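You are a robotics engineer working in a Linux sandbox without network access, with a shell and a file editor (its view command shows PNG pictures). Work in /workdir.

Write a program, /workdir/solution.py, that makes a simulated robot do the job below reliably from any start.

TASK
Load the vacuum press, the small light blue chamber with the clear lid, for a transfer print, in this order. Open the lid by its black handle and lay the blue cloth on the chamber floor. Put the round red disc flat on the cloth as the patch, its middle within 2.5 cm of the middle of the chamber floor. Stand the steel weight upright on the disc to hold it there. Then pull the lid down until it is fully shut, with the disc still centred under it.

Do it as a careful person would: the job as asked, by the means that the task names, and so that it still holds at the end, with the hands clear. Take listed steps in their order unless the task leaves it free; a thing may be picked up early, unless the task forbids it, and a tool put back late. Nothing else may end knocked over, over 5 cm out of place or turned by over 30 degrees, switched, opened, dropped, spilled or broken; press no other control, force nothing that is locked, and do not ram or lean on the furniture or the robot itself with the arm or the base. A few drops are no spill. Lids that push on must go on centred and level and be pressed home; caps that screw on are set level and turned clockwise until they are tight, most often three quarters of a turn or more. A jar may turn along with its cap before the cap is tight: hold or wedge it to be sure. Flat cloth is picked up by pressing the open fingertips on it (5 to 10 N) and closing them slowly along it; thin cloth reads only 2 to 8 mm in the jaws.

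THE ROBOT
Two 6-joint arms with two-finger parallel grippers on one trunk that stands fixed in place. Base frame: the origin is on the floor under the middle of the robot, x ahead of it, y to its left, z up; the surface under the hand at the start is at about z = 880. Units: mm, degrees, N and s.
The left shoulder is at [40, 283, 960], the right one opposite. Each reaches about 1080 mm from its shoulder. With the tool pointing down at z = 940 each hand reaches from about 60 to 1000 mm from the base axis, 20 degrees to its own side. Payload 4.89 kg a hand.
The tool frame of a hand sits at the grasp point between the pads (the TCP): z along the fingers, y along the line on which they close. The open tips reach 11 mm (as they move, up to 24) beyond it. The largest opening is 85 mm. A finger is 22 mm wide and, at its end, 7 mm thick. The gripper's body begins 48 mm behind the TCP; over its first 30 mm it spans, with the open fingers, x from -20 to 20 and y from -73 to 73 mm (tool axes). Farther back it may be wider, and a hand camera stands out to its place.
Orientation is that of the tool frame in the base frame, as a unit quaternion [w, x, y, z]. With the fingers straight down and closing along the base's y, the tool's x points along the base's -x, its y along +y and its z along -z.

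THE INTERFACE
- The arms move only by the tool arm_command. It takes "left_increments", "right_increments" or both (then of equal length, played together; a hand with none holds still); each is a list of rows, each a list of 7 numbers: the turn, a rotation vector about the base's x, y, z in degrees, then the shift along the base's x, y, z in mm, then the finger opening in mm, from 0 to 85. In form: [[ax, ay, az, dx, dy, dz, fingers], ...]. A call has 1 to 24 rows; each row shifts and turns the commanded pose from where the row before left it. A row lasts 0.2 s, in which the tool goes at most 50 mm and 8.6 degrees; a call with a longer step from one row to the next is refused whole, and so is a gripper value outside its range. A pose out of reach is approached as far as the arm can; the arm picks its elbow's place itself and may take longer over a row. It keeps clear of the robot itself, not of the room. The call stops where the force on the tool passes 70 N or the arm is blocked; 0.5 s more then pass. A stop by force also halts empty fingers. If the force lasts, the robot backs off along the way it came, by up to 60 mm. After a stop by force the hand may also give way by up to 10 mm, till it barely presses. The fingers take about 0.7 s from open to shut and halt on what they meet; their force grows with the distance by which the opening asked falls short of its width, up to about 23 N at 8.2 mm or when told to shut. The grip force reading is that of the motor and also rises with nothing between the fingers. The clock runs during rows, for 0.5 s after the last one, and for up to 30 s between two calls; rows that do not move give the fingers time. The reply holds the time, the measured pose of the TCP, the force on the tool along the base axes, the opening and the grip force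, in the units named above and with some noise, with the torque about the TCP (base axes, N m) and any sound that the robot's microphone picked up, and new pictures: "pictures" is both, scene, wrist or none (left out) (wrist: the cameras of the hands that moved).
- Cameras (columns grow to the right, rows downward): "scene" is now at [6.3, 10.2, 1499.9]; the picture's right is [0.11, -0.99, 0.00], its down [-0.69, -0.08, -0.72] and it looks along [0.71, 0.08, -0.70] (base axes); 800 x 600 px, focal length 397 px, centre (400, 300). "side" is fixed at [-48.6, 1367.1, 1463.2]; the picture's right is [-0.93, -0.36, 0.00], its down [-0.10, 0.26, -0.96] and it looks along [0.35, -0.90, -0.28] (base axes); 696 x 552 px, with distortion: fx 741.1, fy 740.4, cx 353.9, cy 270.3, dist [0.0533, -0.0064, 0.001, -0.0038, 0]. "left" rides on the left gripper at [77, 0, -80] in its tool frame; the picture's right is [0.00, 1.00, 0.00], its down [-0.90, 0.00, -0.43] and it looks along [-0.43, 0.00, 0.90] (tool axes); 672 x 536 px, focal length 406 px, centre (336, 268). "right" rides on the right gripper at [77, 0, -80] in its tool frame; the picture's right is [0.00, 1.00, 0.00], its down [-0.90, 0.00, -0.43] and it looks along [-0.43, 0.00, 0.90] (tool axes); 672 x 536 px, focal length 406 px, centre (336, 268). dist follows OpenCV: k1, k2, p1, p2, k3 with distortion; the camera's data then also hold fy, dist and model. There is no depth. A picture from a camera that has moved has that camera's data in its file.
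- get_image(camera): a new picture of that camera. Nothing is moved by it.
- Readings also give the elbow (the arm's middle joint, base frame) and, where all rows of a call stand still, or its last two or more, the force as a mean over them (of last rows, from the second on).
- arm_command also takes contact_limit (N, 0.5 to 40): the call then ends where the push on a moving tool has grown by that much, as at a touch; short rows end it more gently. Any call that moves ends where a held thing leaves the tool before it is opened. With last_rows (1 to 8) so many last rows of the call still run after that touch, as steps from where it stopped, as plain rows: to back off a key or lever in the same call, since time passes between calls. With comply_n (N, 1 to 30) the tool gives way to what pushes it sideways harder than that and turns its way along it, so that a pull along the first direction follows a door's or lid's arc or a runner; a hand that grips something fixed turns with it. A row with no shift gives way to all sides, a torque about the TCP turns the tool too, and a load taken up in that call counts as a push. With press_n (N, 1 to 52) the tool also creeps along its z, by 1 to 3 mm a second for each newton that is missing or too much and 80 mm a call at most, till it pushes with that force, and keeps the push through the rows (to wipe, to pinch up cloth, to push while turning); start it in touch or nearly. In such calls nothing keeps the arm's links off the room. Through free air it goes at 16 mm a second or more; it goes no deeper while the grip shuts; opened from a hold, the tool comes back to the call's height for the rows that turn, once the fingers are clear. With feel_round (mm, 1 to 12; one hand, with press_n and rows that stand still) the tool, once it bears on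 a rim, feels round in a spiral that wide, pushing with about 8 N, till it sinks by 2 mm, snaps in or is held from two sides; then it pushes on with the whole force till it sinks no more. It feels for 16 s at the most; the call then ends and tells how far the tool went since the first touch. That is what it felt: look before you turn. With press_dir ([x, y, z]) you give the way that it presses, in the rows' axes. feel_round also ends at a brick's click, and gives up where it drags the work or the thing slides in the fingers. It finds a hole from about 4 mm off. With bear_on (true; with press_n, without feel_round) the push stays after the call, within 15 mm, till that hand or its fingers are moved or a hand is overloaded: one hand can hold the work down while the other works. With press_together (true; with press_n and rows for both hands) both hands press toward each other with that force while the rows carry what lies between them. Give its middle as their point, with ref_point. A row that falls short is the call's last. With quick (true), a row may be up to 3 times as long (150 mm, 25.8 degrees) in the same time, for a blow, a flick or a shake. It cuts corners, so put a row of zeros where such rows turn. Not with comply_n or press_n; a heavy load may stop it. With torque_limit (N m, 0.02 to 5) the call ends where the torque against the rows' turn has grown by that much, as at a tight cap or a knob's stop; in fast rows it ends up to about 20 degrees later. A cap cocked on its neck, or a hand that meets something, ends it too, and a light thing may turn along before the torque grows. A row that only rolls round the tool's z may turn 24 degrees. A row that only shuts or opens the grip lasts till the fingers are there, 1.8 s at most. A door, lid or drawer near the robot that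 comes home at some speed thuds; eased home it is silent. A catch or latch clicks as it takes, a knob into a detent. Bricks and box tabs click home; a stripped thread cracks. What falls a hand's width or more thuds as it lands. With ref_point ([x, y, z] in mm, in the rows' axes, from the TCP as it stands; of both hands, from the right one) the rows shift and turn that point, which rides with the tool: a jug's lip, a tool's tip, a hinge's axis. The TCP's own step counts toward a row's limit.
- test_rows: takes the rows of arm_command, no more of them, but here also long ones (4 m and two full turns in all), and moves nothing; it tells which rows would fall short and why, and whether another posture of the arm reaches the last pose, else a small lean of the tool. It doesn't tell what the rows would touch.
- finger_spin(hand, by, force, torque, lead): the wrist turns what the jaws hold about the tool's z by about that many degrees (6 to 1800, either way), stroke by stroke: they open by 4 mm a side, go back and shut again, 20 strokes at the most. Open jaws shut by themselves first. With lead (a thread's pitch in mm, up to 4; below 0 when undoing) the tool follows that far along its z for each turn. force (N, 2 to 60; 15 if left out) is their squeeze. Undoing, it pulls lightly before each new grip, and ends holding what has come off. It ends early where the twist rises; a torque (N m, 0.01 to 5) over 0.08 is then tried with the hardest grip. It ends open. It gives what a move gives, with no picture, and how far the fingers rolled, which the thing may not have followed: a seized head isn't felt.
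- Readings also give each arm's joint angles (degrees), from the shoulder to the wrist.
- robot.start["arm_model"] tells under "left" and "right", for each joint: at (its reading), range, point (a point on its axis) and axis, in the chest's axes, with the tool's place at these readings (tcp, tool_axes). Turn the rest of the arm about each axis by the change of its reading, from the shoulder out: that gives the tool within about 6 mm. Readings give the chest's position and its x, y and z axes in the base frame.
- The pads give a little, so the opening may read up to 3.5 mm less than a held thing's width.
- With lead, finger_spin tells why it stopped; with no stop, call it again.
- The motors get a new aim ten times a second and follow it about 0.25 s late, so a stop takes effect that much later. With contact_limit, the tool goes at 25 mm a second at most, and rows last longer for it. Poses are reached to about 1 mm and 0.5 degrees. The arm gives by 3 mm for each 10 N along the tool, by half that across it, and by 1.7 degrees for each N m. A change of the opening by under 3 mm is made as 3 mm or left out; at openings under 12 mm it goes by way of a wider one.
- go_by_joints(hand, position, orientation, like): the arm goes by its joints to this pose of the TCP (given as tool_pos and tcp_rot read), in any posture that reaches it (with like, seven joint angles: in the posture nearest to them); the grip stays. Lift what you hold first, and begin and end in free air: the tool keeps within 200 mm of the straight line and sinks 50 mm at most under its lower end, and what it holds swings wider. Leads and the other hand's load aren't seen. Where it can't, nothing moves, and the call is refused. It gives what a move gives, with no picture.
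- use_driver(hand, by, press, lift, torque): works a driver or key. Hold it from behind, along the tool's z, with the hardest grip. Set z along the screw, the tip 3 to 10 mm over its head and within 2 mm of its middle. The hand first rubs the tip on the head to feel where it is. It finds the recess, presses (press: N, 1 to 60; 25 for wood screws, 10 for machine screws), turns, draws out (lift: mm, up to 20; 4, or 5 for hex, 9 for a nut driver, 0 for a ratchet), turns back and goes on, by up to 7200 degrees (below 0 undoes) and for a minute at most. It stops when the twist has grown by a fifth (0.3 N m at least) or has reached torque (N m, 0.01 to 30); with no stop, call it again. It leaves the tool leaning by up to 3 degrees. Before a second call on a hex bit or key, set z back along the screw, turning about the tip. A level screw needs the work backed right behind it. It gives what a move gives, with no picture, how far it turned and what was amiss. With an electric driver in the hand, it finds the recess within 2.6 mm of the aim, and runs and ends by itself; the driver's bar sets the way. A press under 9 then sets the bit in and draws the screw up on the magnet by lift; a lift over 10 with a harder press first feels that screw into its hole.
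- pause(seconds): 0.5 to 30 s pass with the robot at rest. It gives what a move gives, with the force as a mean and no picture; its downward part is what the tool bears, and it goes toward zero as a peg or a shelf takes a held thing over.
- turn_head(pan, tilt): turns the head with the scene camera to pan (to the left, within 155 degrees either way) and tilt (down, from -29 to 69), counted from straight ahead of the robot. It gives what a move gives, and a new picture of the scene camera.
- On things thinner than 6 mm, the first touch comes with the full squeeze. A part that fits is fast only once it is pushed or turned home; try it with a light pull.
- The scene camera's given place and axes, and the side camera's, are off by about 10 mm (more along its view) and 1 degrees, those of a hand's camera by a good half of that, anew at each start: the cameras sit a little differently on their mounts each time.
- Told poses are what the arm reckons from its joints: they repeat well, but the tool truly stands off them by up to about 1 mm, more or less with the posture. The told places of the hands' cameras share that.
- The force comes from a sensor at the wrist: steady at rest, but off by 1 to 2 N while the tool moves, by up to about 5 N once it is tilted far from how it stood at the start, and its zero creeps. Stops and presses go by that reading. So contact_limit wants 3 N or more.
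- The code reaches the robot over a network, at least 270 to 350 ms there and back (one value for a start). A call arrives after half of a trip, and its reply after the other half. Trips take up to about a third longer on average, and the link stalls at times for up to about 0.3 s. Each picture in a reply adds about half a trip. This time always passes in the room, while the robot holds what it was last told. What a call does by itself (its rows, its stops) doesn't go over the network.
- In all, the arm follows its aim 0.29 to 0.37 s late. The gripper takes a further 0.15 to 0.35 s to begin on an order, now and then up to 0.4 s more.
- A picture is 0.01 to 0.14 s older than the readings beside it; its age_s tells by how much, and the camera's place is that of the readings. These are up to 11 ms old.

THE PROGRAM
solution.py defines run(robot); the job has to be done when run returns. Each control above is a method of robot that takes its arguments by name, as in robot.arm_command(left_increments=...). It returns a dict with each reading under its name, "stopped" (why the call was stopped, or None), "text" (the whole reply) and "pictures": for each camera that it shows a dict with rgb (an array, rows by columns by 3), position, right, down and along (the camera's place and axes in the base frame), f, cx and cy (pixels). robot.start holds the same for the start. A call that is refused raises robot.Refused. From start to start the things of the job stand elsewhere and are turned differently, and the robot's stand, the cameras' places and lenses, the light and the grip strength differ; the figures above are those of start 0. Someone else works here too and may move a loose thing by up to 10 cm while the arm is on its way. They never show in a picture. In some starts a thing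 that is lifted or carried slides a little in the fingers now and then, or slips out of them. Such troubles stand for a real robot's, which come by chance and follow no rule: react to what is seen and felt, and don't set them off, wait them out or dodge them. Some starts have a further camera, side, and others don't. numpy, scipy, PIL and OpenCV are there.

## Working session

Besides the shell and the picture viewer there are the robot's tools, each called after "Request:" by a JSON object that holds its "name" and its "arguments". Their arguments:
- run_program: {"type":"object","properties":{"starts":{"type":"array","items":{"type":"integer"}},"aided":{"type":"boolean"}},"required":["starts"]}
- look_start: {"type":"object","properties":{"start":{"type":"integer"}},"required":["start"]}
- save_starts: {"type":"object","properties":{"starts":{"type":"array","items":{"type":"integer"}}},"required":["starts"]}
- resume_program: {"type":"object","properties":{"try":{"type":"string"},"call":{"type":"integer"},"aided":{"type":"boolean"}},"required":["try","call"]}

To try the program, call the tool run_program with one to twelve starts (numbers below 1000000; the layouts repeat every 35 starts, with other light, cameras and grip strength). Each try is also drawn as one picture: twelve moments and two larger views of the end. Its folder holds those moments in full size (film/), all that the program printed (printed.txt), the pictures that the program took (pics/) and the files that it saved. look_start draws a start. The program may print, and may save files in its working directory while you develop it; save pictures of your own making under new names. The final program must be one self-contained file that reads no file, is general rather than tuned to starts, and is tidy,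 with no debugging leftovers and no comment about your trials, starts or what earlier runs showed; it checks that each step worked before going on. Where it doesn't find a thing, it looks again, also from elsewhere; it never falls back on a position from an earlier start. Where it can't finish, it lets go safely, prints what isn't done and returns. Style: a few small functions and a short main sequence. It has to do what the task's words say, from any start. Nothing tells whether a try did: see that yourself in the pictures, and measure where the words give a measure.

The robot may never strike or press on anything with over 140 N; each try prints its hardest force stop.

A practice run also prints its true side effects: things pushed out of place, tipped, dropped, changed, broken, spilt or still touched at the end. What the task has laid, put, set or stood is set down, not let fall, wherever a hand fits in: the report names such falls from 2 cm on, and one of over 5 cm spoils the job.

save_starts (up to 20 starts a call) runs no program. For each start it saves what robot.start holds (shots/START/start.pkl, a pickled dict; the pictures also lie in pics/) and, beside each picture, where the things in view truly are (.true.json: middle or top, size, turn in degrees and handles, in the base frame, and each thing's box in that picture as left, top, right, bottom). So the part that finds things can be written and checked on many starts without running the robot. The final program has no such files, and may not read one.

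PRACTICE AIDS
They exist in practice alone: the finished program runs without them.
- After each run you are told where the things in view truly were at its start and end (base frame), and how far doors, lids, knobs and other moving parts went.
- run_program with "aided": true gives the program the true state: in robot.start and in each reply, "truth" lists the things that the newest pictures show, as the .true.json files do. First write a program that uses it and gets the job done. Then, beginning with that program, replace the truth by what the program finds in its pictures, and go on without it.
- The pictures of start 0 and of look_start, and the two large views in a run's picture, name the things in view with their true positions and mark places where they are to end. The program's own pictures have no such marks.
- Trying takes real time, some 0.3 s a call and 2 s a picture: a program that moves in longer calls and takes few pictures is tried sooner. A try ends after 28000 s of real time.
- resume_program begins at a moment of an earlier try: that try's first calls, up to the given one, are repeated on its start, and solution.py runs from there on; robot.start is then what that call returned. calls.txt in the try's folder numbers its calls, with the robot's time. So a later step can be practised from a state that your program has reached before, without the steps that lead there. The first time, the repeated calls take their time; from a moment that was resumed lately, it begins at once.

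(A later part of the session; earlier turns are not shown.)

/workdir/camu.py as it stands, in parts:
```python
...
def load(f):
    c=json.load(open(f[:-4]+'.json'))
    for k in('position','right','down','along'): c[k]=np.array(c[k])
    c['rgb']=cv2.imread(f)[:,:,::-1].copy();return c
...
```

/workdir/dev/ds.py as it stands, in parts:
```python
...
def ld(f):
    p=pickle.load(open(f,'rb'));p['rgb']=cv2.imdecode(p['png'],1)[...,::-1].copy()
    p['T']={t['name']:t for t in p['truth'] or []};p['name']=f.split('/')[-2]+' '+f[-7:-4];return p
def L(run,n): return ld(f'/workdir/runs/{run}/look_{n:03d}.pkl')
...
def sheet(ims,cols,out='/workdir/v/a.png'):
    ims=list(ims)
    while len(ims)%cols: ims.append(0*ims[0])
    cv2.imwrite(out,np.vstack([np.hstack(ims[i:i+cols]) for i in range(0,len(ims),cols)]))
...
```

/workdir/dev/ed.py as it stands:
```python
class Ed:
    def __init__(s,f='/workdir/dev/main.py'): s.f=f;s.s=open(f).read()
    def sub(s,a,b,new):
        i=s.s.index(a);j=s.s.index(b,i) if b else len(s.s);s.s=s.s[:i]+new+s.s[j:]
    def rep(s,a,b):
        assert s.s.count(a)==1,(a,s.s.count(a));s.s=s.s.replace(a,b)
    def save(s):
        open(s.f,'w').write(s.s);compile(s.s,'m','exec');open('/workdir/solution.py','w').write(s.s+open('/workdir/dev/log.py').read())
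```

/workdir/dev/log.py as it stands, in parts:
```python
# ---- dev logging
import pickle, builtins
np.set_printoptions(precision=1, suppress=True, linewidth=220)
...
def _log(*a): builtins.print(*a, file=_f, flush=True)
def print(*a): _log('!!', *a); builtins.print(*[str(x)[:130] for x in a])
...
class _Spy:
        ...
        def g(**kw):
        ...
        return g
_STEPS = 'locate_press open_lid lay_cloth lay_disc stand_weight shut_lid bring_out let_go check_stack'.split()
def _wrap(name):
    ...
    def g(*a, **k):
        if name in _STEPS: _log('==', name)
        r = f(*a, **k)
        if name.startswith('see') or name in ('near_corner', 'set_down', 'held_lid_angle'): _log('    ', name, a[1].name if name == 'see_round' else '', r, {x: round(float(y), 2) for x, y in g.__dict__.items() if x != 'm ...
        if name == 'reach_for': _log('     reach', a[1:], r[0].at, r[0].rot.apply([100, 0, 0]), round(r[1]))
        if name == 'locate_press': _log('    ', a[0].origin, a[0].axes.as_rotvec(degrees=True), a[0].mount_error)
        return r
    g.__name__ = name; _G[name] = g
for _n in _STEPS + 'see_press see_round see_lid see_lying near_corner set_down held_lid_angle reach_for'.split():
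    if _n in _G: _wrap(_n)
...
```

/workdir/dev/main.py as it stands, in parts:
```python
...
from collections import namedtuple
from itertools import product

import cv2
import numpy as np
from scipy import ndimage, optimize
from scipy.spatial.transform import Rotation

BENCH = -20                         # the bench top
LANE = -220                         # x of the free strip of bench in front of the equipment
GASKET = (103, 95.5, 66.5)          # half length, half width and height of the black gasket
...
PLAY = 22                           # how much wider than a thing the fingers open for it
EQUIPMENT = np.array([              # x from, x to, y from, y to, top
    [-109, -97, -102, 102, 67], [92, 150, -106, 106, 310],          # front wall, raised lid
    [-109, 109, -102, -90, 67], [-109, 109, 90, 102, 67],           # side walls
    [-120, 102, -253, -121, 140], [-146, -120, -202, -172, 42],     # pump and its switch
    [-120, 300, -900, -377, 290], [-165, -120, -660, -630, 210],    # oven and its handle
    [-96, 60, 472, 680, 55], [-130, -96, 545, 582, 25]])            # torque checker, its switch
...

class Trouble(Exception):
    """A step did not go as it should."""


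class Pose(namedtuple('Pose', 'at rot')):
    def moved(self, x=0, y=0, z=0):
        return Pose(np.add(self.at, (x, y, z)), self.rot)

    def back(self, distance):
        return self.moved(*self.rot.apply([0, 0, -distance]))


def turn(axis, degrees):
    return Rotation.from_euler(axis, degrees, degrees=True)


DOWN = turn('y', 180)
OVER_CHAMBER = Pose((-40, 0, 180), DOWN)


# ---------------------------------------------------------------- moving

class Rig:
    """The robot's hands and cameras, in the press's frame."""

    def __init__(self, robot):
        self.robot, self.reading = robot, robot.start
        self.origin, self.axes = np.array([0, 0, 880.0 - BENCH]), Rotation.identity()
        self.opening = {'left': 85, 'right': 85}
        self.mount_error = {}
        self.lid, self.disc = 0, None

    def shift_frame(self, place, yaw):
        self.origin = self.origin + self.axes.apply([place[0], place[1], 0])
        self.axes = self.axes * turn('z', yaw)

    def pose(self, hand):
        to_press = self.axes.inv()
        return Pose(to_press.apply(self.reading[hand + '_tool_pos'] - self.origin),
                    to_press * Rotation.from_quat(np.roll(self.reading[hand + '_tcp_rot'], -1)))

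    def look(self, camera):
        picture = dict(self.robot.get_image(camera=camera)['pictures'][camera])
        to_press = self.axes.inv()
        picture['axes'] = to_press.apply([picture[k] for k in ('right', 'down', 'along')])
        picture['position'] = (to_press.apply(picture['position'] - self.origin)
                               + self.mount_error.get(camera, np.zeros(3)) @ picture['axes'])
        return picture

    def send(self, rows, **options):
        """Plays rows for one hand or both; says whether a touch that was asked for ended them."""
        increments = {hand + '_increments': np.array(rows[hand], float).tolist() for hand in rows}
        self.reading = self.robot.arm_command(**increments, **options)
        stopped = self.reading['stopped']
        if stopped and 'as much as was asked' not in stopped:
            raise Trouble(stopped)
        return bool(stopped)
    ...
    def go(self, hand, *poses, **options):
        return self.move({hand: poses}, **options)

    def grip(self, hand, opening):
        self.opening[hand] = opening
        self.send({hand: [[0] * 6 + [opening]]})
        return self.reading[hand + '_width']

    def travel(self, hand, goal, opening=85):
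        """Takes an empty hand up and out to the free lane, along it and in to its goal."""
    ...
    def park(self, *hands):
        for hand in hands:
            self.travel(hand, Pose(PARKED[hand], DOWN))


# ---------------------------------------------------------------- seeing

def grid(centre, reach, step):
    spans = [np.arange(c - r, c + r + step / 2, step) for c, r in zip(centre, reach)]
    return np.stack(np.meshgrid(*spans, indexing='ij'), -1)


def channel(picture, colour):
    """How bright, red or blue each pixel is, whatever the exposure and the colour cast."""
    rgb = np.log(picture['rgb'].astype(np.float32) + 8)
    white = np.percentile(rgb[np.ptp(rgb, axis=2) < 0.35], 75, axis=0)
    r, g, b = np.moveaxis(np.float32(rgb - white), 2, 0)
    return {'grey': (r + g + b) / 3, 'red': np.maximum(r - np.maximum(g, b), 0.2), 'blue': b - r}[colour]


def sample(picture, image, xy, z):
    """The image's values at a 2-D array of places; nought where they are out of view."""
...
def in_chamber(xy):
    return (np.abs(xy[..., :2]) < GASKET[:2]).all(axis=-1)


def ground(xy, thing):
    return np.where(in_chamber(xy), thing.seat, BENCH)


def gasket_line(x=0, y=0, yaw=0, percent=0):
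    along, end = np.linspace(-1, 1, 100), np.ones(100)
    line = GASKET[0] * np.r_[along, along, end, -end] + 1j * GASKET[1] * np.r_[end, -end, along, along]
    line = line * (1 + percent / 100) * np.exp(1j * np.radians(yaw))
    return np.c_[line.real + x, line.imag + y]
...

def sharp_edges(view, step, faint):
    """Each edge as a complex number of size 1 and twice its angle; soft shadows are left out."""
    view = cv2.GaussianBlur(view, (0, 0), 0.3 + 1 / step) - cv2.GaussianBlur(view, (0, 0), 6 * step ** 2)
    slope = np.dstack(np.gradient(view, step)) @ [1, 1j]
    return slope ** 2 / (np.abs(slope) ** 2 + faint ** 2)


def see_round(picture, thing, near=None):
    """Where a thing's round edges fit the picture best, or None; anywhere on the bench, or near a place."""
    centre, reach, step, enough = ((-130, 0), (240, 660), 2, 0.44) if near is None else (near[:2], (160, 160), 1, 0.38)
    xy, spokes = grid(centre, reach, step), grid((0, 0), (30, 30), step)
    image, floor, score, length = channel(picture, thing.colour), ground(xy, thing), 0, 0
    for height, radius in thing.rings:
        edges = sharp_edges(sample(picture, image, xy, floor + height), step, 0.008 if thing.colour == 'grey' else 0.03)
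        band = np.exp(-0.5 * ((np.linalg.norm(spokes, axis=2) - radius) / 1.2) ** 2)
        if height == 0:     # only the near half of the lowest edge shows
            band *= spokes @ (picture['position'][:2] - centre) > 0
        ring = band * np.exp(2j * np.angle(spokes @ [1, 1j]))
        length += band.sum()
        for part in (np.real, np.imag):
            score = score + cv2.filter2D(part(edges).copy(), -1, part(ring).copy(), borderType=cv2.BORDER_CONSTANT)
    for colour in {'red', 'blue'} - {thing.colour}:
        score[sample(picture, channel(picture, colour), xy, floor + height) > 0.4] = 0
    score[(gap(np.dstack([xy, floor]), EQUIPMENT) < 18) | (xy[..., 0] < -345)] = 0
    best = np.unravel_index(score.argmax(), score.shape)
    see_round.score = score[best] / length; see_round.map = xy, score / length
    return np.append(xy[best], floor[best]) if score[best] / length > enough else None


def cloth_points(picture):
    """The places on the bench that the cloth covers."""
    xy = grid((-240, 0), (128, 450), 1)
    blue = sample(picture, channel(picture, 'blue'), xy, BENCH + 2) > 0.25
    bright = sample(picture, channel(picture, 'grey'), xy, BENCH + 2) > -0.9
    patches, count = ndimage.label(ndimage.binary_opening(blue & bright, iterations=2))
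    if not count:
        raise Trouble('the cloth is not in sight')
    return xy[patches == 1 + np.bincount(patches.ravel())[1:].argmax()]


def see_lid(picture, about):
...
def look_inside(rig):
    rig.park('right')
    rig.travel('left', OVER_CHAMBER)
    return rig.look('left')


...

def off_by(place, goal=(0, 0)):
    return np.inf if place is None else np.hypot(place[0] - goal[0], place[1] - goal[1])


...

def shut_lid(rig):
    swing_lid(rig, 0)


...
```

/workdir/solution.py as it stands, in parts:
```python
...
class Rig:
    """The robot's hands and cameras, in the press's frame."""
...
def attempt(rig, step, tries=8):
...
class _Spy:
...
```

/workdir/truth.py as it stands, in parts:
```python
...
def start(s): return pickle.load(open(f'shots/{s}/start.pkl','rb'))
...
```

View /workdir/v/a.png

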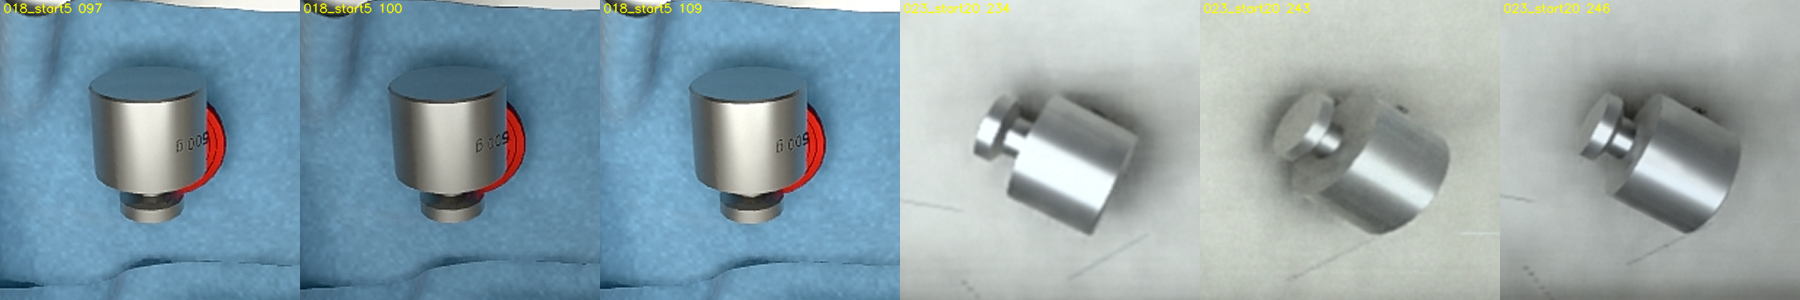

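```bash
cd /workdir/dev && cp main.py main_v3.py && cat > e1.py <<'EOF'
from ed import Ed
e=Ed()
e.rep("from scipy import ndimage, optimize\n","from scipy import ndimage, optimize, signal\n")
e.sub("EQUIPMENT = np.array([","class Trouble(",'''EQUIPMENT = np.array([              # lowest and highest corners
    [(-109, -102, -20), (-97, 102, 67)], [(92, -106, -20), (150, 106, 310)],        # front wall, raised lid
    [(-109, -102, -20), (109, -90, 67)], [(-109, 90, -20), (109, 102, 67)],         # side walls
    [(-120, -253, -20), (102, -121, 140)], [(-146, -202, -20), (-120, -172, 42)],   # pump, its switch
    [(-120, -900, -20), (300, -377, 290)], [(-165, -660, -20), (-120, -630, 210)],  # oven, its handle
    [(-96, 472, -20), (60, 680, 55)], [(-130, 545, -20), (-96, 582, 25)],           # torque checker, its switch
    [(-66, 280, 70), (-34, 600, 102)]])                                             # its arm
ALLEY = 190                         # y of the way between the press and the torque checker's arm
MIDDLE, FREE_SPOT = (0, 0), (-215, -20)
TURNING_PLACE = (-140, 160, 300)    # where the left hand has room to turn on its side
PARKED = {'left': (-230, 220, 400), 'right': (-230, -400, 400)}


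''')
e.rep('''DOWN = turn('y', 180)
OVER_CHAMBER = Pose((-40, 0, 180), DOWN)
''','''DOWN = turn('y', 180)
OVER_CHAMBER = Pose((-40, 0, 180), DOWN)


class Thing(NamedTuple):
    """The disc or the weight: how it looks, how it is taken, and where it was seen."""
    name: str
    colour: str
    edges: list                         # height, points and normals of each, as seen from above
    top: float
    seat: float                         # the height that it rests at in the chamber
    over: float                         # the height that it crosses the chamber's wall at
    width: float
    tips: float                         # how high the fingertips take it
    yaws: tuple = range(-90, 91, 15)    # how the hand may be turned
    leans: tuple = (0,)                 # and lean towards its camera
    lying: bool = False
    at: np.ndarray = None
    heading: float = 0

    @property
    def hand(self):
        return 'right' if self.at[1] < -110 else 'left'


def ring(height, radius):
    normals = np.exp(1j * np.arange(0, 2 * np.pi, 0.5 / radius))
    return height, radius * normals, normals


def mirrored_lines(height, normal, *ends):
    points = np.concatenate([np.linspace(start, end, 40) for start, end in ends])
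    return height, np.r_[points, points.conj()], np.full(2 * len(points), normal)


DISC = Thing('disc', 'red', [ring(0, 25), ring(8, 25)], top=8, seat=1, over=88, width=50, tips=1)
WEIGHT = Thing('weight', 'grey', [ring(0, 22.5), ring(38, 22.5), ring(55, 13.5)],
               top=55, seat=9, over=106, width=45, tips=6)
LYING_WEIGHT = WEIGHT._replace(top=45, seat=4, tips=11, leans=(0, 15), lying=True, edges=[
    mirrored_lines(22.5, 1j, (-28 + 22.5j, 10 + 22.5j), (12 + 7j, 19 + 7j), (21 + 13.5j, 28 + 13.5j)),
    mirrored_lines(42, 1, (-28, -28 + 14j), (10, 10 + 14j)), mirrored_lines(34, 1, (21, 21 + 9j), (28, 28 + 9j))])
''')
e.rep("from itertools import product\n","from itertools import product\nfrom typing import NamedTuple\n")
e.rep("        self.lid, self.disc = 0, None\n","        self.lid = 0\n")
e.rep("""def ground(xy, thing):
    return np.where(in_chamber(xy), thing.seat, BENCH)
""","""def ground(xy, thing):
    return np.where(in_chamber(xy), thing.seat, BENCH)


def gap(points):
    \"\"\"How far each point is from the equipment.\"\"\"
    return np.min([np.linalg.norm(points - np.clip(points, *corners), axis=-1) for corners in EQUIPMENT], axis=0)
""")
e.rep("return (np.abs(xy[..., :2]) < GASKET[:2]).all(axis=-1)","return (np.abs(xy)[..., :2] < GASKET[:2]).all(axis=-1)")
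e.sub("def sharp_edges(","def cloth_points(",'''def sharp_edges(view, step, faint):
    """Each edge as a complex number of size 1 and twice its normal's angle; soft shadows are left out."""
    view = cv2.GaussianBlur(view, (0, 0), 0.3 + 1 / max(step, 1)) - cv2.GaussianBlur(view, (0, 0), 6 * step ** 2)
    slope = np.dstack(np.gradient(view, step)) @ [1, 1j]
    return slope ** 2 / (np.abs(slope) ** 2 + faint ** 2)


def edge_pattern(edge, heading, step, eye):
    """What sharp_edges makes of one edge of a thing; of the lowest, only the half towards the eye shows."""
    height, points, normals = edge
    spokes, spin = grid((0, 0), (36, 36), step), np.exp(1j * np.radians(heading))
    distances = np.abs((spokes @ [1, 1j])[..., None] - points * spin)
    band = np.exp(-0.5 * (distances.min(axis=2) / 1.2) ** 2) * ((height > 0) | (spokes @ eye > 0))
    return band * (normals[distances.argmin(axis=2)] * spin) ** 2


def see(picture, forms, near=None):
    """The form of a thing whose edges fit the picture best, with its place, or None.
    Looks all over the bench, or near a place."""
    centre, reach, step, enough = ((-130, 0), (240, 660), 2, 0.44) if near is None else (near[:2], (160, 160), 1, 0.38)
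    xy, best = grid(centre, reach, step), None
    see.maps = []
    for form in forms:
        image, floor = channel(picture, form.colour), ground(xy, form)
        possible = (gap(np.dstack([xy, floor])) > 18) & (xy[..., 0] > -345)
        for colour in {'red', 'blue'} - {form.colour}:
            possible &= sample(picture, channel(picture, colour), xy, floor + form.top) < 0.4
        views = [sharp_edges(sample(picture, image, xy, floor + edge[0]), step, 0.008 if form.colour == 'grey' else 0.03)
                 for edge in form.edges]
        for heading in range(-180, 180, 10) if form.lying else [0]:
            patterns = [edge_pattern(edge, heading, step, picture['position'][:2] - centre) for edge in form.edges]
            fit = sum(signal.correlate(view, pattern, 'same', 'fft').real for view, pattern in zip(views, patterns))
            fit *= possible / np.abs(patterns).sum()
            see.maps.append((form.lying, heading, xy, fit))
            if fit.max() > enough:
                enough, peak = fit.max(), np.unravel_index(fit.argmax(), fit.shape)
                best = form._replace(at=np.append(xy[peak], floor[peak]), heading=heading)
    return best


def shows_grooves(picture, disc):
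    """Whether the disc's upper face, which has two fine round grooves, is up."""
    xy = grid((0, 0), (22, 22), 0.5)
    view = sample(picture, channel(picture, 'grey'), xy + disc.at[:2], disc.at[2] + disc.top)
    spokes = xy @ [1, 1j]
    roundness = (sharp_edges(view, 0.5, 0.005) * np.exp(-2j * np.angle(spokes))).real
    shows_grooves.score = roundness[np.abs(np.abs(spokes) - 18) < 3].mean()
    return roundness[np.abs(np.abs(spokes) - 18) < 3].mean() > 0.2


''')
e.sub("def off_by(","def shut_lid(",'''def off_by(thing, place):
    return np.inf if thing is None else np.hypot(thing.at[0] - place[0], thing.at[1] - place[1])


def leaning(yaw, lean):
    return turn('z', yaw) * turn('y', -lean) * DOWN


def reach_for(thing):
    """The plainest pose to close the fingers on a thing in that leaves the hand room, and that room."""
    half = (thing.width + PLAY) / 2
    parts = [(-11, 11, half + 8, 20), (-12, 12, half + 27, -20),                        # fingers
             (-20, 20, 64 + half / 5, -48), (-40, 40, 40, -78), (-58, 100, 25, -62)]    # body, camera
    hand = np.vstack([np.mgrid[x0:x1:9j, -y:y:9j, z:z - 160:9j].reshape(3, -1).T for x0, x1, y, z in parts])
    choices = []
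    for yaw, lean in product(thing.yaws, thing.leans):
        ahead = turn('z', yaw).apply([13, 0, 11 * np.sign(lean)]) * np.sin(np.radians(lean))
        tips = Pose(thing.at + ahead, leaning(yaw, lean)).moved(z=thing.tips)
        pose = tips.back(24 - thing.width ** 2 / 900)       # the tips reach further as they close
        room = gap(pose.rot.apply(hand) + pose.at).min()
        choices.append(((room >= 3, min(room, 25) - abs(yaw) / 15 - abs(lean) / 5), pose, room))
    return max(choices, key=lambda choice: choice[0])[1:]


def survey(rig):
    """Pictures of the bench: from the head, then from the hands."""
    rig.park('right', 'left')
    for pan in (15, -25, 50):
        rig.robot.turn_head(pan=pan, tilt=48)
        yield rig.look('scene')
    yield look_inside(rig)
    for hand, x, y in (('left', LANE, 60), ('left', LANE, 300), ('left', 20, 330),
                       ('right', LANE, -200), ('right', LANE, -480)):
        rig.make_way_for(hand)
        rig.travel(hand, Pose((x, y, 260), DOWN))
        yield rig.look(hand)


def find(rig, *forms):
    """Seeks a thing, then looks at it from above with the hand on its side of the bench."""
    for form in forms:
        for picture in survey(rig):
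            thing = see(picture, [form])
            if thing:
                rig.make_way_for(thing.hand)
                above = Pose((min(thing.at[0], 20 if thing.hand == 'left' else -200), thing.at[1], 160), DOWN)
                rig.travel(thing.hand, OVER_CHAMBER if in_chamber(thing.at) else above)
                thing = see(rig.look(thing.hand), forms, thing.at)
            if thing:
                return thing
    raise Trouble(f'the {forms[0].name} is not in sight')


def close_in(rig, thing):
    """Brings the hand just above a thing and aims anew where it can be told from there.
    Gives the pose to close the fingers in."""
    hand = thing.hand
    rig.make_way_for(hand)
    for _ in range(3):
        pose, room = reach_for(thing)
        if room < 3:
            raise Trouble(f'there is no room for the hand at the {thing.name}')
        rig.travel(hand, pose.back(120 - thing.tips))
        slant = -pose.rot.apply([0, 0, 1])[2]
        rig.go(hand, pose.back((thing.top + 15 - thing.tips) / slant), opening=thing.width + PLAY)
        seen = thing if in_chamber(thing.at) or thing.lying else see(rig.look(hand), [thing], thing.at)
        if off_by(seen, thing.at) < 10:
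            return pose.moved(*(seen.at - thing.at)), seen
        rig.go(hand, pose.back(120 - thing.tips))
        if off_by(seen, thing.at) > 25:
            break
        thing = seen
    raise Trouble(f'the {thing.name} has been moved')


def take(rig, thing):
    """Grips a thing; gives the hand's pose and where it was taken."""
    hand = thing.hand
    pose, thing = close_in(rig, thing)
    blocked = rig.go(hand, pose, step=5, contact_limit=6)
    if blocked or abs(rig.grip(hand, 0) - thing.width + 1) > 4:
        rig.grip(hand, thing.width + PLAY)
        rig.go(hand, pose.back(120 - thing.tips))
        raise Trouble(f'the {thing.name} is not in the fingers')
    return pose, thing.at


def set_down(rig, thing, pose):
    """Lowers the held thing till it rests, lets go and draws back."""
    if not rig.go(thing.hand, pose.moved(z=-12), step=2.5, contact_limit=3):
        raise Trouble(f'the {thing.name} has not touched down')
    rig.grip(thing.hand, thing.width + 14)
    rig.go(thing.hand, rig.pose(thing.hand).back(70), step=20)


def bring_out(rig, thing):
    """Brings a thing out from among the equipment, with a leaning hand if need be:
    the disc is slid under the fingertips, the weight is carried by its knob."""
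    hand, (x, y, z) = thing.hand, thing.at
    aside = min(0, ALLEY - y) if x > -66 else 0
    out = next((to - x for to in range(int(x) - 20, LANE, -10)
                if reach_for(thing._replace(at=np.array([to, y + aside, z])))[1] > 30), LANE - x)
    if thing.name == 'disc':
        pose, _ = close_in(rig, thing._replace(width=0, tips=thing.top, leans=(0, 15, 30, 40)))
        rig.grip(hand, 0)
        rig.go(hand, pose.moved(z=-5), step=2.5, contact_limit=3)
        rig.go(hand, rig.pose(hand).moved(x=out), step=10, press_n=6, press_dir=[0, 0, -1])
        rig.go(hand, rig.pose(hand).moved(z=40))
    else:
        knob = thing._replace(width=27, tips=40, leans=(-15, 0, 15, 30, 45))
        pose, _ = take(rig, knob)
        rig.go(hand, pose.moved(z=5), pose.moved(0, aside, 5), pose.moved(out, aside, 10), step=15)
        set_down(rig, knob, pose.moved(out, aside))


def put(rig, thing, goal):
    """Carries a thing, low except over the chamber's wall, and sets it down at a place;
    the lying weight is laid along the lane."""
    if thing.lying:
        thing = thing._replace(yaws=[(thing.heading + 90) % 180 - 90])
    elif in_chamber(thing.at):
        thing = thing._replace(leans=(0, 10, 20))
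    elif reach_for(thing)[1] < 20:
        bring_out(rig, thing)
        thing = find(rig, thing)
    pose, place = take(rig, thing)
    yaw, pitch, _ = (pose.rot * DOWN.inv()).as_euler('ZYX', degrees=True)

    def holding(x, y, z):
        return Pose((x, y, z) + pose.at - place, leaning(np.copysign(90, yaw) if thing.lying else 0, -pitch))

    lifted, target = pose.moved(z=35), holding(*goal[:2], ground(goal, thing))
    ramp = [holding(LANE, 0, BENCH + 35), holding(-165, 0, thing.over)]
    if in_chamber(place):
        way = [] if in_chamber(goal) else [pose.moved(z=thing.over - place[2]), *reversed(ramp)]
    else:
        way = [lifted.moved(x=min(0, LANE - lifted.at[0]))]
        way += [*ramp, holding(*goal[:2], thing.over)] if in_chamber(goal) else []
    rig.go(thing.hand, lifted, *way, target.moved(z=35), step=35)
    set_down(rig, thing, target)


def tip_over(rig, thing, start, end):
    """Rights a fallen thing on the free spot: the hand takes it leaning one way along the lane
    and sets it down leaning the other."""
    put(rig, thing, FREE_SPOT)
    thing = find(rig, thing)
    side = -1 if thing.heading > 0 else 1
    pose, _ = take(rig, thing._replace(yaws=[90], leans=[side * start]))
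    tipped = Pose(pose.at, leaning(90, side * end))
    rig.go(thing.hand, pose.moved(z=35), tipped.moved(z=35))
    set_down(rig, thing, tipped)


def lay_disc(rig):
    disc = find(rig, DISC)
    if not shows_grooves(rig.look(disc.hand), disc):
        tip_over(rig, disc, 40, -65)
        disc = find(rig, DISC)
    put(rig, disc, MIDDLE)
    picture = look_inside(rig)
    disc = see(picture, [DISC], MIDDLE)
    if off_by(disc, MIDDLE) > 10 or not shows_grooves(picture, disc):
        raise Trouble('the disc does not lie face up in the middle')
    return disc


def check_stack(rig):
    """The weight stands in the middle, and the disc does not show anywhere but under it."""
    picture = look_inside(rig)
    weight, disc = see(picture, [WEIGHT, LYING_WEIGHT], MIDDLE), see(picture, [DISC], MIDDLE)
    if off_by(weight, MIDDLE) > 16 or weight.lying or disc and off_by(disc, weight.at) > 8:
        raise Trouble('the weight does not stand on the disc in the middle')


def stand_weight(rig):
    disc = see(look_inside(rig), [DISC], MIDDLE)
    weight = find(rig, WEIGHT, LYING_WEIGHT)
    if weight.lying:
        tip_over(rig, weight, 40, -40)
        weight = find(rig, WEIGHT)
    if off_by(disc, MIDDLE) > 12:       # the weight has fallen on it
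        if in_chamber(weight.at):
            put(rig, weight, (LANE, ALLEY))
        disc = lay_disc(rig)
        weight = find(rig, WEIGHT)
    put(rig, weight, disc.at)
    check_stack(rig)


''')
e.rep("""            self.travel(hand, Pose(PARKED[hand], DOWN))
""","""            self.travel(hand, Pose(PARKED[hand], DOWN))

    def make_way_for(self, hand):
        self.park(*set(PARKED) - {hand})
""")
e.save()
s=open('log.py').read()
s=s.replace("""a[1].name if name == 'see_round' else '', r, {x: round(float(y), 2) for x, y in g.__dict__.items() if x != 'map'} or '')""","""(r.name, r.lying, r.at, r.heading) if name == 'see' and r else r, [round(max(m[3].max() for m in g.maps if m[0] == l), 2) for l in sorted({m[0] for m in g.maps})] if name == 'see' else {x: round(float(y), 2) for x, y in g.__dict__.items()} or '')""")
s=s.replace("name.startswith('see') or name in ('near_corner', 'set_down', 'held_lid_angle')","name.startswith('see') or name in ('near_corner', 'shows_grooves', 'held_lid_angle')")
s=s.replace("        if name == 'reach_for': _log('     reach', a[1:], r[0].at, r[0].rot.apply([100, 0, 0]), round(r[1]))\n","        if name == 'reach_for' and sys._getframe(1).f_code.co_name == 'close_in': _log('     reach', r[0].at, (r[0].rot * DOWN.inv()).as_euler('ZYX', degrees=True)[:2].round(), round(r[1]))\n")
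s=s.replace("import pickle, builtins","import pickle, builtins, sys").replace("see_press see_round see_lid see_lying near_corner set_down","see_press see shows_grooves see_lid near_corner").replace("bring_out let_go","bring_out tip_over let_go")
open('log.py','w').write(s)
e.save()
EOF
python e1.py && cat > t9.py <<'EOF'
from ds import *
import time
from multiprocessing import Pool
cv2.setNumThreads(1)
idx=pickle.load(open('idx.pkl','rb'))
def top(l): 
    m=max((m for m in see.maps if m[0]==l),key=lambda m:m[3].max());return round(m[3].max(),2),m[1],m[2].reshape(-1,2)[m[3].argmax()]
if __name__=='__main__':
  seen=set()
  for r in idx:
    if r['Wt']>60 and r.get('Win'):
        p=ld(r['f']);key=(r['f'][:28],r['cam'],*np.round(p['position']/20),round(p['axes'][2][1],1))
        if key in seen: continue
        seen.add(key);t=time.time()
        see(p,[WEIGHT,LYING_WEIGHT]);a=top(False),top(True);t=time.time()-t
        see(p,[WEIGHT,LYING_WEIGHT],r['W']);print(r['f'][14:],r['cam'],round(r['Wd']),r['W'],'far',*a,'near',top(False),top(True),round(t,1))
EOF
python t9.py | sed -E 's/np.float64|array|[()]//g'
```

```text
018_start5/look_097.pkl left 262 [-8.5 -8.   3. ] far 0.36, 0, [-20.,   0.] 0.58, 0, [-8., -8.] near 0.46, 0, [-19.5,  -2. ] 0.54, 0, [-7.5, -8. ] 0.9
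018_start5/look_103.pkl scene 818 [-8.5 -8.   3. ] far 0.38, 0, [-18., -10.] 0.58, 0, [-6., -6.] near 0.32, 0, [-16.5,  -8. ] 0.43, 0, [-2.5, -6. ] 1.0
018_start5/look_105.pkl scene 840 [-8.5 -8.   3. ] far 0.38, 0, [-12., -14.] 0.6, 0, [  0., -10.] near 0.32, 0, [-11.5, -15. ] 0.46, 0, [  0.5, -10. ] 1.0
018_start5/look_107.pkl scene 827 [-8.5 -8.   3. ] far 0.36, 0, [-28.,  -8.] 0.53, 0, [-14.,  -6.] near 0.34, 0, [-26.5,  -7. ] 0.52, 0, [-12.5,  -5. ] 1.0
018_start5/look_111.pkl left 513 [-8.5 -8.   3. ] far 0.28, 0, [ -8., 420.] 0.45, -10, [52., 56.] near 0.27, 0, [-3.5, -3. ] 0.47, 0, [50.5, 60. ] 1.0
018_start5/look_116.pkl right 516 [-8.5 -8.   3. ] far 0.26, 0, [-40., -24.] 0.65, 90, [-32., 124.] near 0.31, 0, [-6.5, -3. ] 0.58, 90, [-32.5, 123. ] 1.0
023_start20/look_100.pkl scene 726 [-207.3  -40.5  -25. ] far 0.37, 0, [-200.,  -28.] 0.44, -100, [-220.,  -34.] near 0.36, 0, [-205.3,  -28.5] 0.34, -120, [-204.3,  -38.5] 1.1
023_start20/look_102.pkl scene 739 [-207.3  -40.5  -25. ] far 0.39, 0, [-200.,  -30.] 0.46, 90, [ 40., 424.] near 0.3, 0, [-201.3,  -29.5] 0.36, -110, [-211.3,  -37.5] 1.2
023_start20/look_104.pkl scene 739 [-207.3  -40.5  -25. ] far 0.42, 0, [-200.,  -26.] 0.48, -110, [-218.,  -32.] near 0.32, 0, [-205.3,  -25.5] 0.37, -20, [-206.3,  -33.5] 1.1
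023_start20/look_108.pkl left 401 [-207.3  -40.5  -25. ] far 0.43, 0, [-210.,  -20.] 0.48, 90, [ 38., 412.] near 0.38, 0, [-203.3,  -27.5] 0.43, -120, [-211.3,  -35.5] 1.0
023_start20/look_117.pkl right 405 [-207.3  -40.5  -25. ] far 0.46, 0, [-222.,  -66.] 0.52, -170, [ 50., -60.] near 0.32, 0, [-56.3, -60.5] 0.43, 90, [-58.3, -55.5] 1.1
023_start20/look_120.pkl left 295 [-207.3  -40.5  -25. ] far 0.39, 0, [-50., -12.] 0.52, -110, [-216.,  -36.] near 0.31, 0, [-204.3,  -31.5] 0.41, -120, [-205.3,  -40.5] 1.0
023_start20/look_143.pkl right 405 [-207.3  -40.5  -25. ] far 0.44, 0, [-216.,  -68.] 0.46, 30, [58., 60.] near 0.32, 0, [-52.3, -51.5] 0.42, 90, [-58.3, -54.5] 1.0
```

```bash
cd /workdir/dev && cat > t10.py <<'EOF'
from ds import *
def show(p,near,S=360):
    t=see(p,[LYING_WEIGHT],near)
    xy=grid(t.at[:2],(45,45),1);z=t.at[2]+22.5
    e=sharp_edges(sample(p,channel(p,'grey'),xy,z),1,.008)
    hsv=np.dstack([(np.angle(e)%(2*np.pi))/2/np.pi*180,np.full(e.shape,200),abs(e)*255]).astype(np.uint8)
    a=cv2.resize(cv2.cvtColor(hsv,cv2.COLOR_HSV2BGR),(S,S),interpolation=0)
    f=grid(t.at[:2],(45,45),.25);b=cv2.resize(sample(p,p['rgb'][...,::-1].copy(),f,z),(S,S))
    eye=p['position']
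    for h,pts,n in t.edges:
        q=pts[::4]*np.exp(1j*np.radians(t.heading));P=np.c_[q.real+t.at[0],q.imag+t.at[1],np.full(len(q),t.at[2]+h)]
        P=eye+(P-eye)*((z-eye[2])/(P[:,2:]-eye[2]))
        for x,y,_ in P:
            for im in(a,b): cv2.circle(im,(int((y-t.at[1]+45.5)*S/91),int((x-t.at[0]+45.5)*S/91)),1,(0,0,255) if im is b else (255,255,255),-1)
    return [b,a]
sheet(show(L('023_start20',120),np.array([-207,-40.]))+show(L('018_start5',97),np.array([-8,-8.])),4)
EOF
python t10.py
```

```text
(no output)
```

View /workdir/v/a.png

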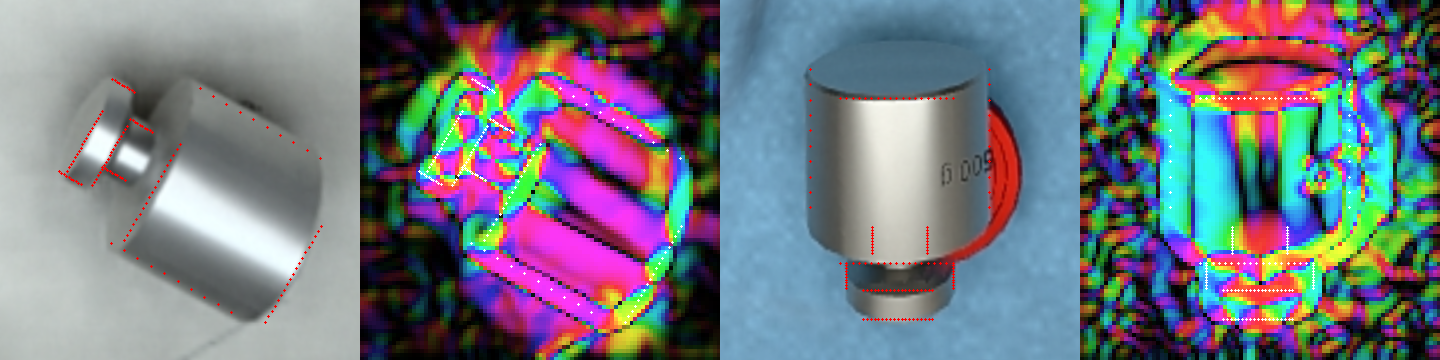

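```bash
cd /workdir/dev && python - <<'EOF'
from ed import Ed
e=Ed()
e.rep("(near[:2], (160, 160), 1, 0.38)","(near[:2], (125, 125), 1, 0.38)")
e.save()
EOF
cat > sc1.py <<'EOF'

def lay_down(rig, rng):
    w = find(rig, WEIGHT); put(rig, w, FREE_SPOT); w = find(rig, WEIGHT)
    s = rng.choice([-1, 1])
    pose, _ = take(rig, w._replace(yaws=[90], leans=[40 * s], tips=10))
    tipped = Pose(pose.at, leaning(90, -40 * s))
    rig.go('left', pose.moved(z=35), tipped.moved(z=35)); set_down(rig, w, tipped)
def true_lying(rig):
    rig.look('left'); t = [t for t in rig.truth if t['name'] == 'test weight'][0]
    c = rig.axes.inv().apply(np.array(t['centre']) - rig.origin); _log('TRUE', {k: v for k, v in t.items() if k not in ('box',)})
    return LYING_WEIGHT._replace(at=np.array([c[0], c[1], c[2] - 22.5]))
def scenario(rig):
    rng = np.random.default_rng(int(rig.robot.start['left_tool_pos'][0] * 10))
    tip_over(rig, find(rig, DISC), 40, -65)
    attempt(rig, lay_disc, 4)
    lay_down(rig, rng)
    heading = 90
    for goal in ((rng.uniform(-260, -190), rng.uniform(-60, 150)), (rng.uniform(-55, -10), rng.uniform(-25, 25)) if rng.random() < .5 else (rng.uniform(-190, -165), rng.uniform(-30, 30))):
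        rig.travel('left', Pose((-220, 0, 160), DOWN))
        w = true_lying(rig)._replace(yaws=[heading], leans=[0]); pose, _ = take(rig, w)
        heading = rng.uniform(-90, 90) if goal[0] < -190 else rng.uniform(-40, 40)
        z = 45 if goal[0] > -100 else 16
        t = Pose((*goal, z), leaning(heading, 0))
        rig.go('left', pose.moved(z=35), *([Pose((-180, 0, 140), t.rot), Pose((*goal, 140), t.rot)] if z > 20 else []), t.moved(z=35)); set_down(rig, w, t)
        _log('HEADING', heading)
        for v in ((LANE, 60, 260), (-40, 0, 180), (min(goal[0], -40), goal[1], 160 if z < 20 else 180), (min(goal[0] + 60, 10), goal[1], 170)):
            rig.travel('left', Pose(v, DOWN)); rig.look('left')
def run(robot):
    rig = Rig(_Spy(robot))
    for step in (locate_press, open_lid, lay_cloth): attempt(rig, step, 2)
    attempt(rig, scenario, 1)
    attempt(rig, stand_weight, 3)
EOF
cat sc1.py >> ../solution.py
```

```text
(no output)
```

Request:
{"name": "run_program", "arguments": {"starts": [32,33,34,1], "aided": true}}

```text
start 32: the program ran to its end; ended at 315 s after 131 calls; force stops 0; side effects: none; picture: runs/024_start32/film.png
truly, at the start (base frame, mm): vacuum chamber lid middle [616.0, 157.0, 975.0], turned to -0.0 degrees (shut 0.0, open 100.0); lens cloth middle [387.0, 162.0, 881.0], its own corners [[494.0, 65.0, 884.0], [486.0, 263.0, 881.0], [287.0, 255.0, 881.0], [296.0, 59.0, 882.0]], 100% lying open; vacuum chamber floor top [618.0, 157.0, 900.0], turned -90.0 degrees; metal disc middle [359.0, -161.0, 884.0], turned 175.0 degrees; test weight middle [383.0, 305.0, 908.0], turned 125.0 degrees; vent valve middle [618.0, -30.0, 1072.0], turned to 0.0 degrees (shut 0.0, open 90.0); curing oven door middle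 [511.0, -370.0, 1032.0], turned to 0.0 degrees (shut 0.0, open 115.0); vacuum pump switch middle [487.0, -30.0, 925.0], turned to 0.0 degrees (shut 0.0, open 90.0)
truly, at the end (base frame, mm): vacuum chamber lid middle [712.0, 157.0, 1096.0], turned to 84.1 degrees (shut 0.0, open 100.0); lens cloth middle [647.0, 152.0, 905.0], its own corners [[543.0, 71.0, 901.0], [565.0, 247.0, 918.0], [695.0, 241.0, 909.0], [673.0, 69.0, 933.0]], 73% lying open; vacuum chamber floor top [618.0, 157.0, 900.0], turned -90.0 degrees; metal disc middle [619.0, 157.0, 904.0], turned 171.0 degrees; test weight middle [619.0, 156.0, 936.0], turned 124.0 degrees; vent valve middle [618.0, -30.0, 1072.0], turned to 0.0 degrees (shut 0.0, open 90.0); vacuum pump switch middle [487.0, -30.0, 925.0], turned to 0.0 degrees (shut 0.0, open 90.0); curing oven door middle [511.0, -370.0, 1032.0], turned to 0.0 degrees (shut 0.0, open 115.0); oven temperature dial middle [487.0, -570.0, 1050.0], turned to 0.0 degrees (shut 0.0, open 120.0)
truly, parts that move: vacuum chamber lid turns from 0 (shut) to 100 (open) degrees: -0 at the start, -0 to 84.1 on the way, 84.1 at the end; vent valve turns from 0 (shut) to 90 (open) degrees: 0 at the start, 0 to 0 on the way, 0 at the end; curing oven door turns from 0 (shut) to 115 (open) degrees: 0 at the start, 0 to 0 on the way, 0 at the end; vacuum pump switch turns from 0 (shut) to 90 (open) degrees: 0 at the start, 0 to 0 on the way, 0 at the end; torque arm turns from 0 (shut) to 25 (open) degrees: -0 at the start, -0 to -0 on the way, -0 at the end; oven temperature dial turns from 0 (shut) to 120 (open) degrees: 0 at the start, 0 to 0 on the way, 0 at the end; torque checker zero button slides from 0 (shut) to 4 (open) mm: -0 at the start, -0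 to -0 on the way, -0 at the end; torque checker power switch turns from 0 (shut) to 90 (open) degrees: -0 at the start, -0 to -0 on the way, -0 at the end
scenario: the disc has been moved
stand_weight: stopped in row 8 (left hand): the held thing left the tool; the commanded pose is now the measured one

start 33: the program ran to its end; ended at 694 s after 296 calls; force stops 0; side effects: weight tipped; picture: runs/024_start33/film.png
truly, at the start (base frame, mm): vacuum chamber lid middle [566.0, 157.0, 975.0], turned to -0.0 degrees (shut 0.0, open 100.0); lens cloth middle [337.0, 162.0, 881.0], its own corners [[444.0, 65.0, 884.0], [436.0, 263.0, 881.0], [237.0, 255.0, 881.0], [246.0, 59.0, 882.0]], 100% lying open; vacuum chamber floor top [568.0, 157.0, 900.0], turned -90.0 degrees; metal disc middle [371.0, -285.0, 884.0], turned 59.0 degrees; test weight middle [403.0, 427.0, 908.0], turned -23.0 degrees; vent valve middle [568.0, -30.0, 1072.0], turned to 0.0 degrees (shut 0.0, open 90.0); curing oven door middle [461.0, -370.0, 1032.0], turned to 0.0 degrees (shut 0.0, open 115.0); vacuum pump switch middle [437.0, -30.0, 925.0], turned to 0.0 degrees (shut 0.0, open 90.0)
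truly, at the end (base frame, mm): vacuum chamber lid middle [661.0, 157.0, 1095.0], turned to 83.6 degrees (shut 0.0, open 100.0); lens cloth middle [590.0, 150.0, 905.0], its own corners [[488.0, 69.0, 903.0], [504.0, 247.0, 909.0], [638.0, 242.0, 904.0], [621.0, 68.0, 938.0]], 73% lying open; vacuum chamber floor top [568.0, 157.0, 900.0], turned -90.0 degrees; metal disc middle [569.0, 154.0, 905.0], turned 62.0 degrees; test weight middle [521.0, 184.0, 923.0], turned -110.0 degrees; curing oven door middle [461.0, -370.0, 1032.0], turned to 0.0 degrees (shut 0.0, open 115.0); vent valve middle [568.0, -30.0, 1072.0], turned to 0.0 degrees (shut 0.0, open 90.0); torque arm middle [518.0, 599.0, 986.0], turned to -0.0 degrees (shut 0.0, open 25.0); oven temperature dial middle [437.0, -570.0, 1050.0], turned to 0.0 degrees (shut 0.0, open 120.0); vacuum pump switch middle [437.0, -30.0, 925.0], turned to 0.0 degrees (shut 0.0, open 90.0)
truly, parts that move: vacuum chamber lid turns from 0 (shut) to 100 (open) degrees: -0 at the start, -0 to 83.6 on the way, 83.6 at the end; vent valve turns from 0 (shut) to 90 (open) degrees: 0 at the start, 0 to 0 on the way, 0 at the end; curing oven door turns from 0 (shut) to 115 (open) degrees: 0 at the start, 0 to 0 on the way, 0 at the end; vacuum pump switch turns from 0 (shut) to 90 (open) degrees: 0 at the start, 0 to 0 on the way, 0 at the end; torque arm turns from 0 (shut) to 25 (open) degrees: -0 at the start, -0 to -0 on the way, -0 at the end; oven temperature dial turns from 0 (shut) to 120 (open) degrees: 0 at the start, 0 to 0 on the way, 0 at the end; torque checker zero button slides from 0 (shut) to 4 (open) mm: -0 at the start, -0 to -0 on the way, -0 at the end; torque checker power switch turns from 0 (shut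) to 90 (open) degrees: -0 at the start, -0 to -0 on the way, -0 at the end
stand_weight: there is no room for the hand at the weight
stand_weight: there is no room for the hand at the weight
stand_weight: there is no room for the hand at the weight

start 34: the program ran to its end; ended at 283 s after 110 calls; force stops 0; side effects: none; picture: runs/024_start34/film.png
truly, at the start (base frame, mm): vacuum chamber lid middle [566.0, 157.0, 975.0], turned to -0.0 degrees (shut 0.0, open 100.0); lens cloth middle [337.0, 162.0, 881.0], its own corners [[444.0, 65.0, 884.0], [436.0, 263.0, 881.0], [237.0, 255.0, 881.0], [246.0, 59.0, 882.0]], 100% lying open; vacuum chamber floor top [568.0, 157.0, 900.0], turned -90.0 degrees; metal disc middle [283.0, -84.0, 884.0], turned -6.0 degrees; test weight middle [415.0, 395.0, 908.0], turned -109.0 degrees; vent valve middle [568.0, -30.0, 1072.0], turned to 0.0 degrees (shut 0.0, open 90.0); vacuum pump switch middle [437.0, -30.0, 925.0], turned to 0.0 degrees (shut 0.0, open 90.0); curing oven door middle [461.0, -370.0, 1032.0], turned to 0.0 degrees (shut 0.0, open 115.0)
truly, at the end (base frame, mm): vacuum chamber lid middle [662.0, 157.0, 1096.0], turned to 84.1 degrees (shut 0.0, open 100.0); lens cloth middle [598.0, 151.0, 905.0], its own corners [[493.0, 72.0, 901.0], [516.0, 247.0, 917.0], [647.0, 240.0, 907.0], [622.0, 69.0, 935.0]], 72% lying open; vacuum chamber floor top [568.0, 157.0, 900.0], turned -90.0 degrees; metal disc middle [570.0, 157.0, 904.0], turned -9.0 degrees; test weight middle [571.0, 158.0, 936.0], turned -108.0 degrees; vent valve middle [568.0, -30.0, 1072.0], turned to 0.0 degrees (shut 0.0, open 90.0); vacuum pump switch middle [437.0, -30.0, 925.0], turned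 to 0.0 degrees (shut 0.0, open 90.0); curing oven door middle [461.0, -370.0, 1032.0], turned to 0.0 degrees (shut 0.0, open 115.0); oven temperature dial middle [437.0, -570.0, 1050.0], turned to 0.0 degrees (shut 0.0, open 120.0)
truly, parts that move: vacuum chamber lid turns from 0 (shut) to 100 (open) degrees: -0 at the start, -0 to 84.1 on the way, 84.1 at the end; vent valve turns from 0 (shut) to 90 (open) degrees: 0 at the start, 0 to 0 on the way, 0 at the end; vacuum pump switch turns from 0 (shut) to 90 (open) degrees: 0 at the start, 0 to 0 on the way, 0 at the end; curing oven door turns from 0 (shut) to 115 (open) degrees: 0 at the start, 0 to 0 on the way, 0 at the end; torque arm turns from 0 (shut) to 25 (open) degrees: -0 at the start, -0 to -0 on the way, -0 at the end; torque checker zero button slides from 0 (shut) to 4 (open) mm: -0 at the start, -0 to -0 on the way, -0 at the end; torque checker power switch turns from 0 (shut) to 90 (open) degrees: -0 at the start, -0 to -0 on the way, -0 at the end; oven temperature dial turns from 0 (shut) to 120 (open) degrees: 0 at the start, 0 to 0 on the way, 0 at the end
scenario: the disc has been moved

start 1: the program ran to its end; ended at 583 s after 236 calls; force stops 0; side effects: none; picture: runs/024_start1/film.png
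truly, at the start (base frame, mm): vacuum chamber lid middle [566.0, 208.0, 975.0], turned to -0.0 degrees (shut 0.0, open 100.0); lens cloth middle [337.0, 212.0, 881.0], its own corners [[444.0, 116.0, 884.0], [436.0, 313.0, 881.0], [237.0, 305.0, 881.0], [246.0, 109.0, 882.0]], 100% lying open; vacuum chamber floor top [568.0, 208.0, 900.0], turned -90.0 degrees; metal disc middle [355.0, -112.0, 884.0], turned 165.0 degrees; test weight middle [252.0, 655.0, 908.0], turned 61.0 degrees; vent valve middle [568.0, 20.0, 1072.0], turned to 0.0 degrees (shut 0.0, open 90.0); curing oven door middle [462.0, -320.0, 1032.0], turned to 0.0 degrees (shut 0.0, open 115.0); vacuum pump switch middle [437.0, 20.0, 925.0], turned to 0.0 degrees (shut 0.0, open 90.0); parts bin middle [788.0, 360.0, 1500.0], turned -90.0 degrees; torque arm middle [518.0, 649.0, 986.0], turned to -0.0 degrees (shut 0.0, open 25.0)
truly, at the end (base frame, mm): vacuum chamber lid middle [661.0, 208.0, 1095.0], turned to 83.5 degrees (shut 0.0, open 100.0); lens cloth middle [599.0, 199.0, 905.0], its own corners [[498.0, 119.0, 903.0], [515.0, 297.0, 909.0], [643.0, 287.0, 903.0], [631.0, 118.0, 941.0]], 72% lying open; vacuum chamber floor top [568.0, 208.0, 900.0], turned -90.0 degrees; metal disc middle [569.0, 209.0, 905.0], turned 171.0 degrees; test weight middle [570.0, 208.0, 937.0], turned 83.0 degrees; vent valve middle [568.0, 20.0, 1072.0], turned to 0.0 degrees (shut 0.0, open 90.0); vacuum pump switch middle [437.0, 20.0, 925.0], turned to 0.0 degrees (shut 0.0, open 90.0); curing oven door middle [462.0, -320.0, 1032.0], turned to 0.0 degrees (shut 0.0, open 115.0); oven temperature dial middle [437.0, -520.0, 1050.0], turned to 0.0 degrees (shut 0.0, open 120.0)
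truly, parts that move: vacuum chamber lid turns from 0 (shut) to 100 (open) degrees: -0 at the start, -0 to 83.5 on the way, 83.5 at the end; vent valve turns from 0 (shut) to 90 (open) degrees: 0 at the start, 0 to 0 on the way, 0 at the end; curing oven door turns from 0 (shut) to 115 (open) degrees: 0 at the start, 0 to 0 on the way, 0 at the end; vacuum pump switch turns from 0 (shut) to 90 (open) degrees: 0 at the start, 0 to 0 on the way, 0 at the end; torque arm turns from 0 (shut) to 25 (open) degrees: -0 at the start, -0 to -0 on the way, -0 at the end; oven temperature dial turns from 0 (shut) to 120 (open) degrees: 0 at the start, 0 to 0 on the way, 0 at the end; torque checker zero button slides from 0 (shut) to 4 (open) mm: -0 at the start, -0 to -0 on the way, -0 at the end; torque checker power switch turns from 0 (shut) to 90 (open) degrees: -0 at the start, -0 to -0 on the way, -0 at the end
```

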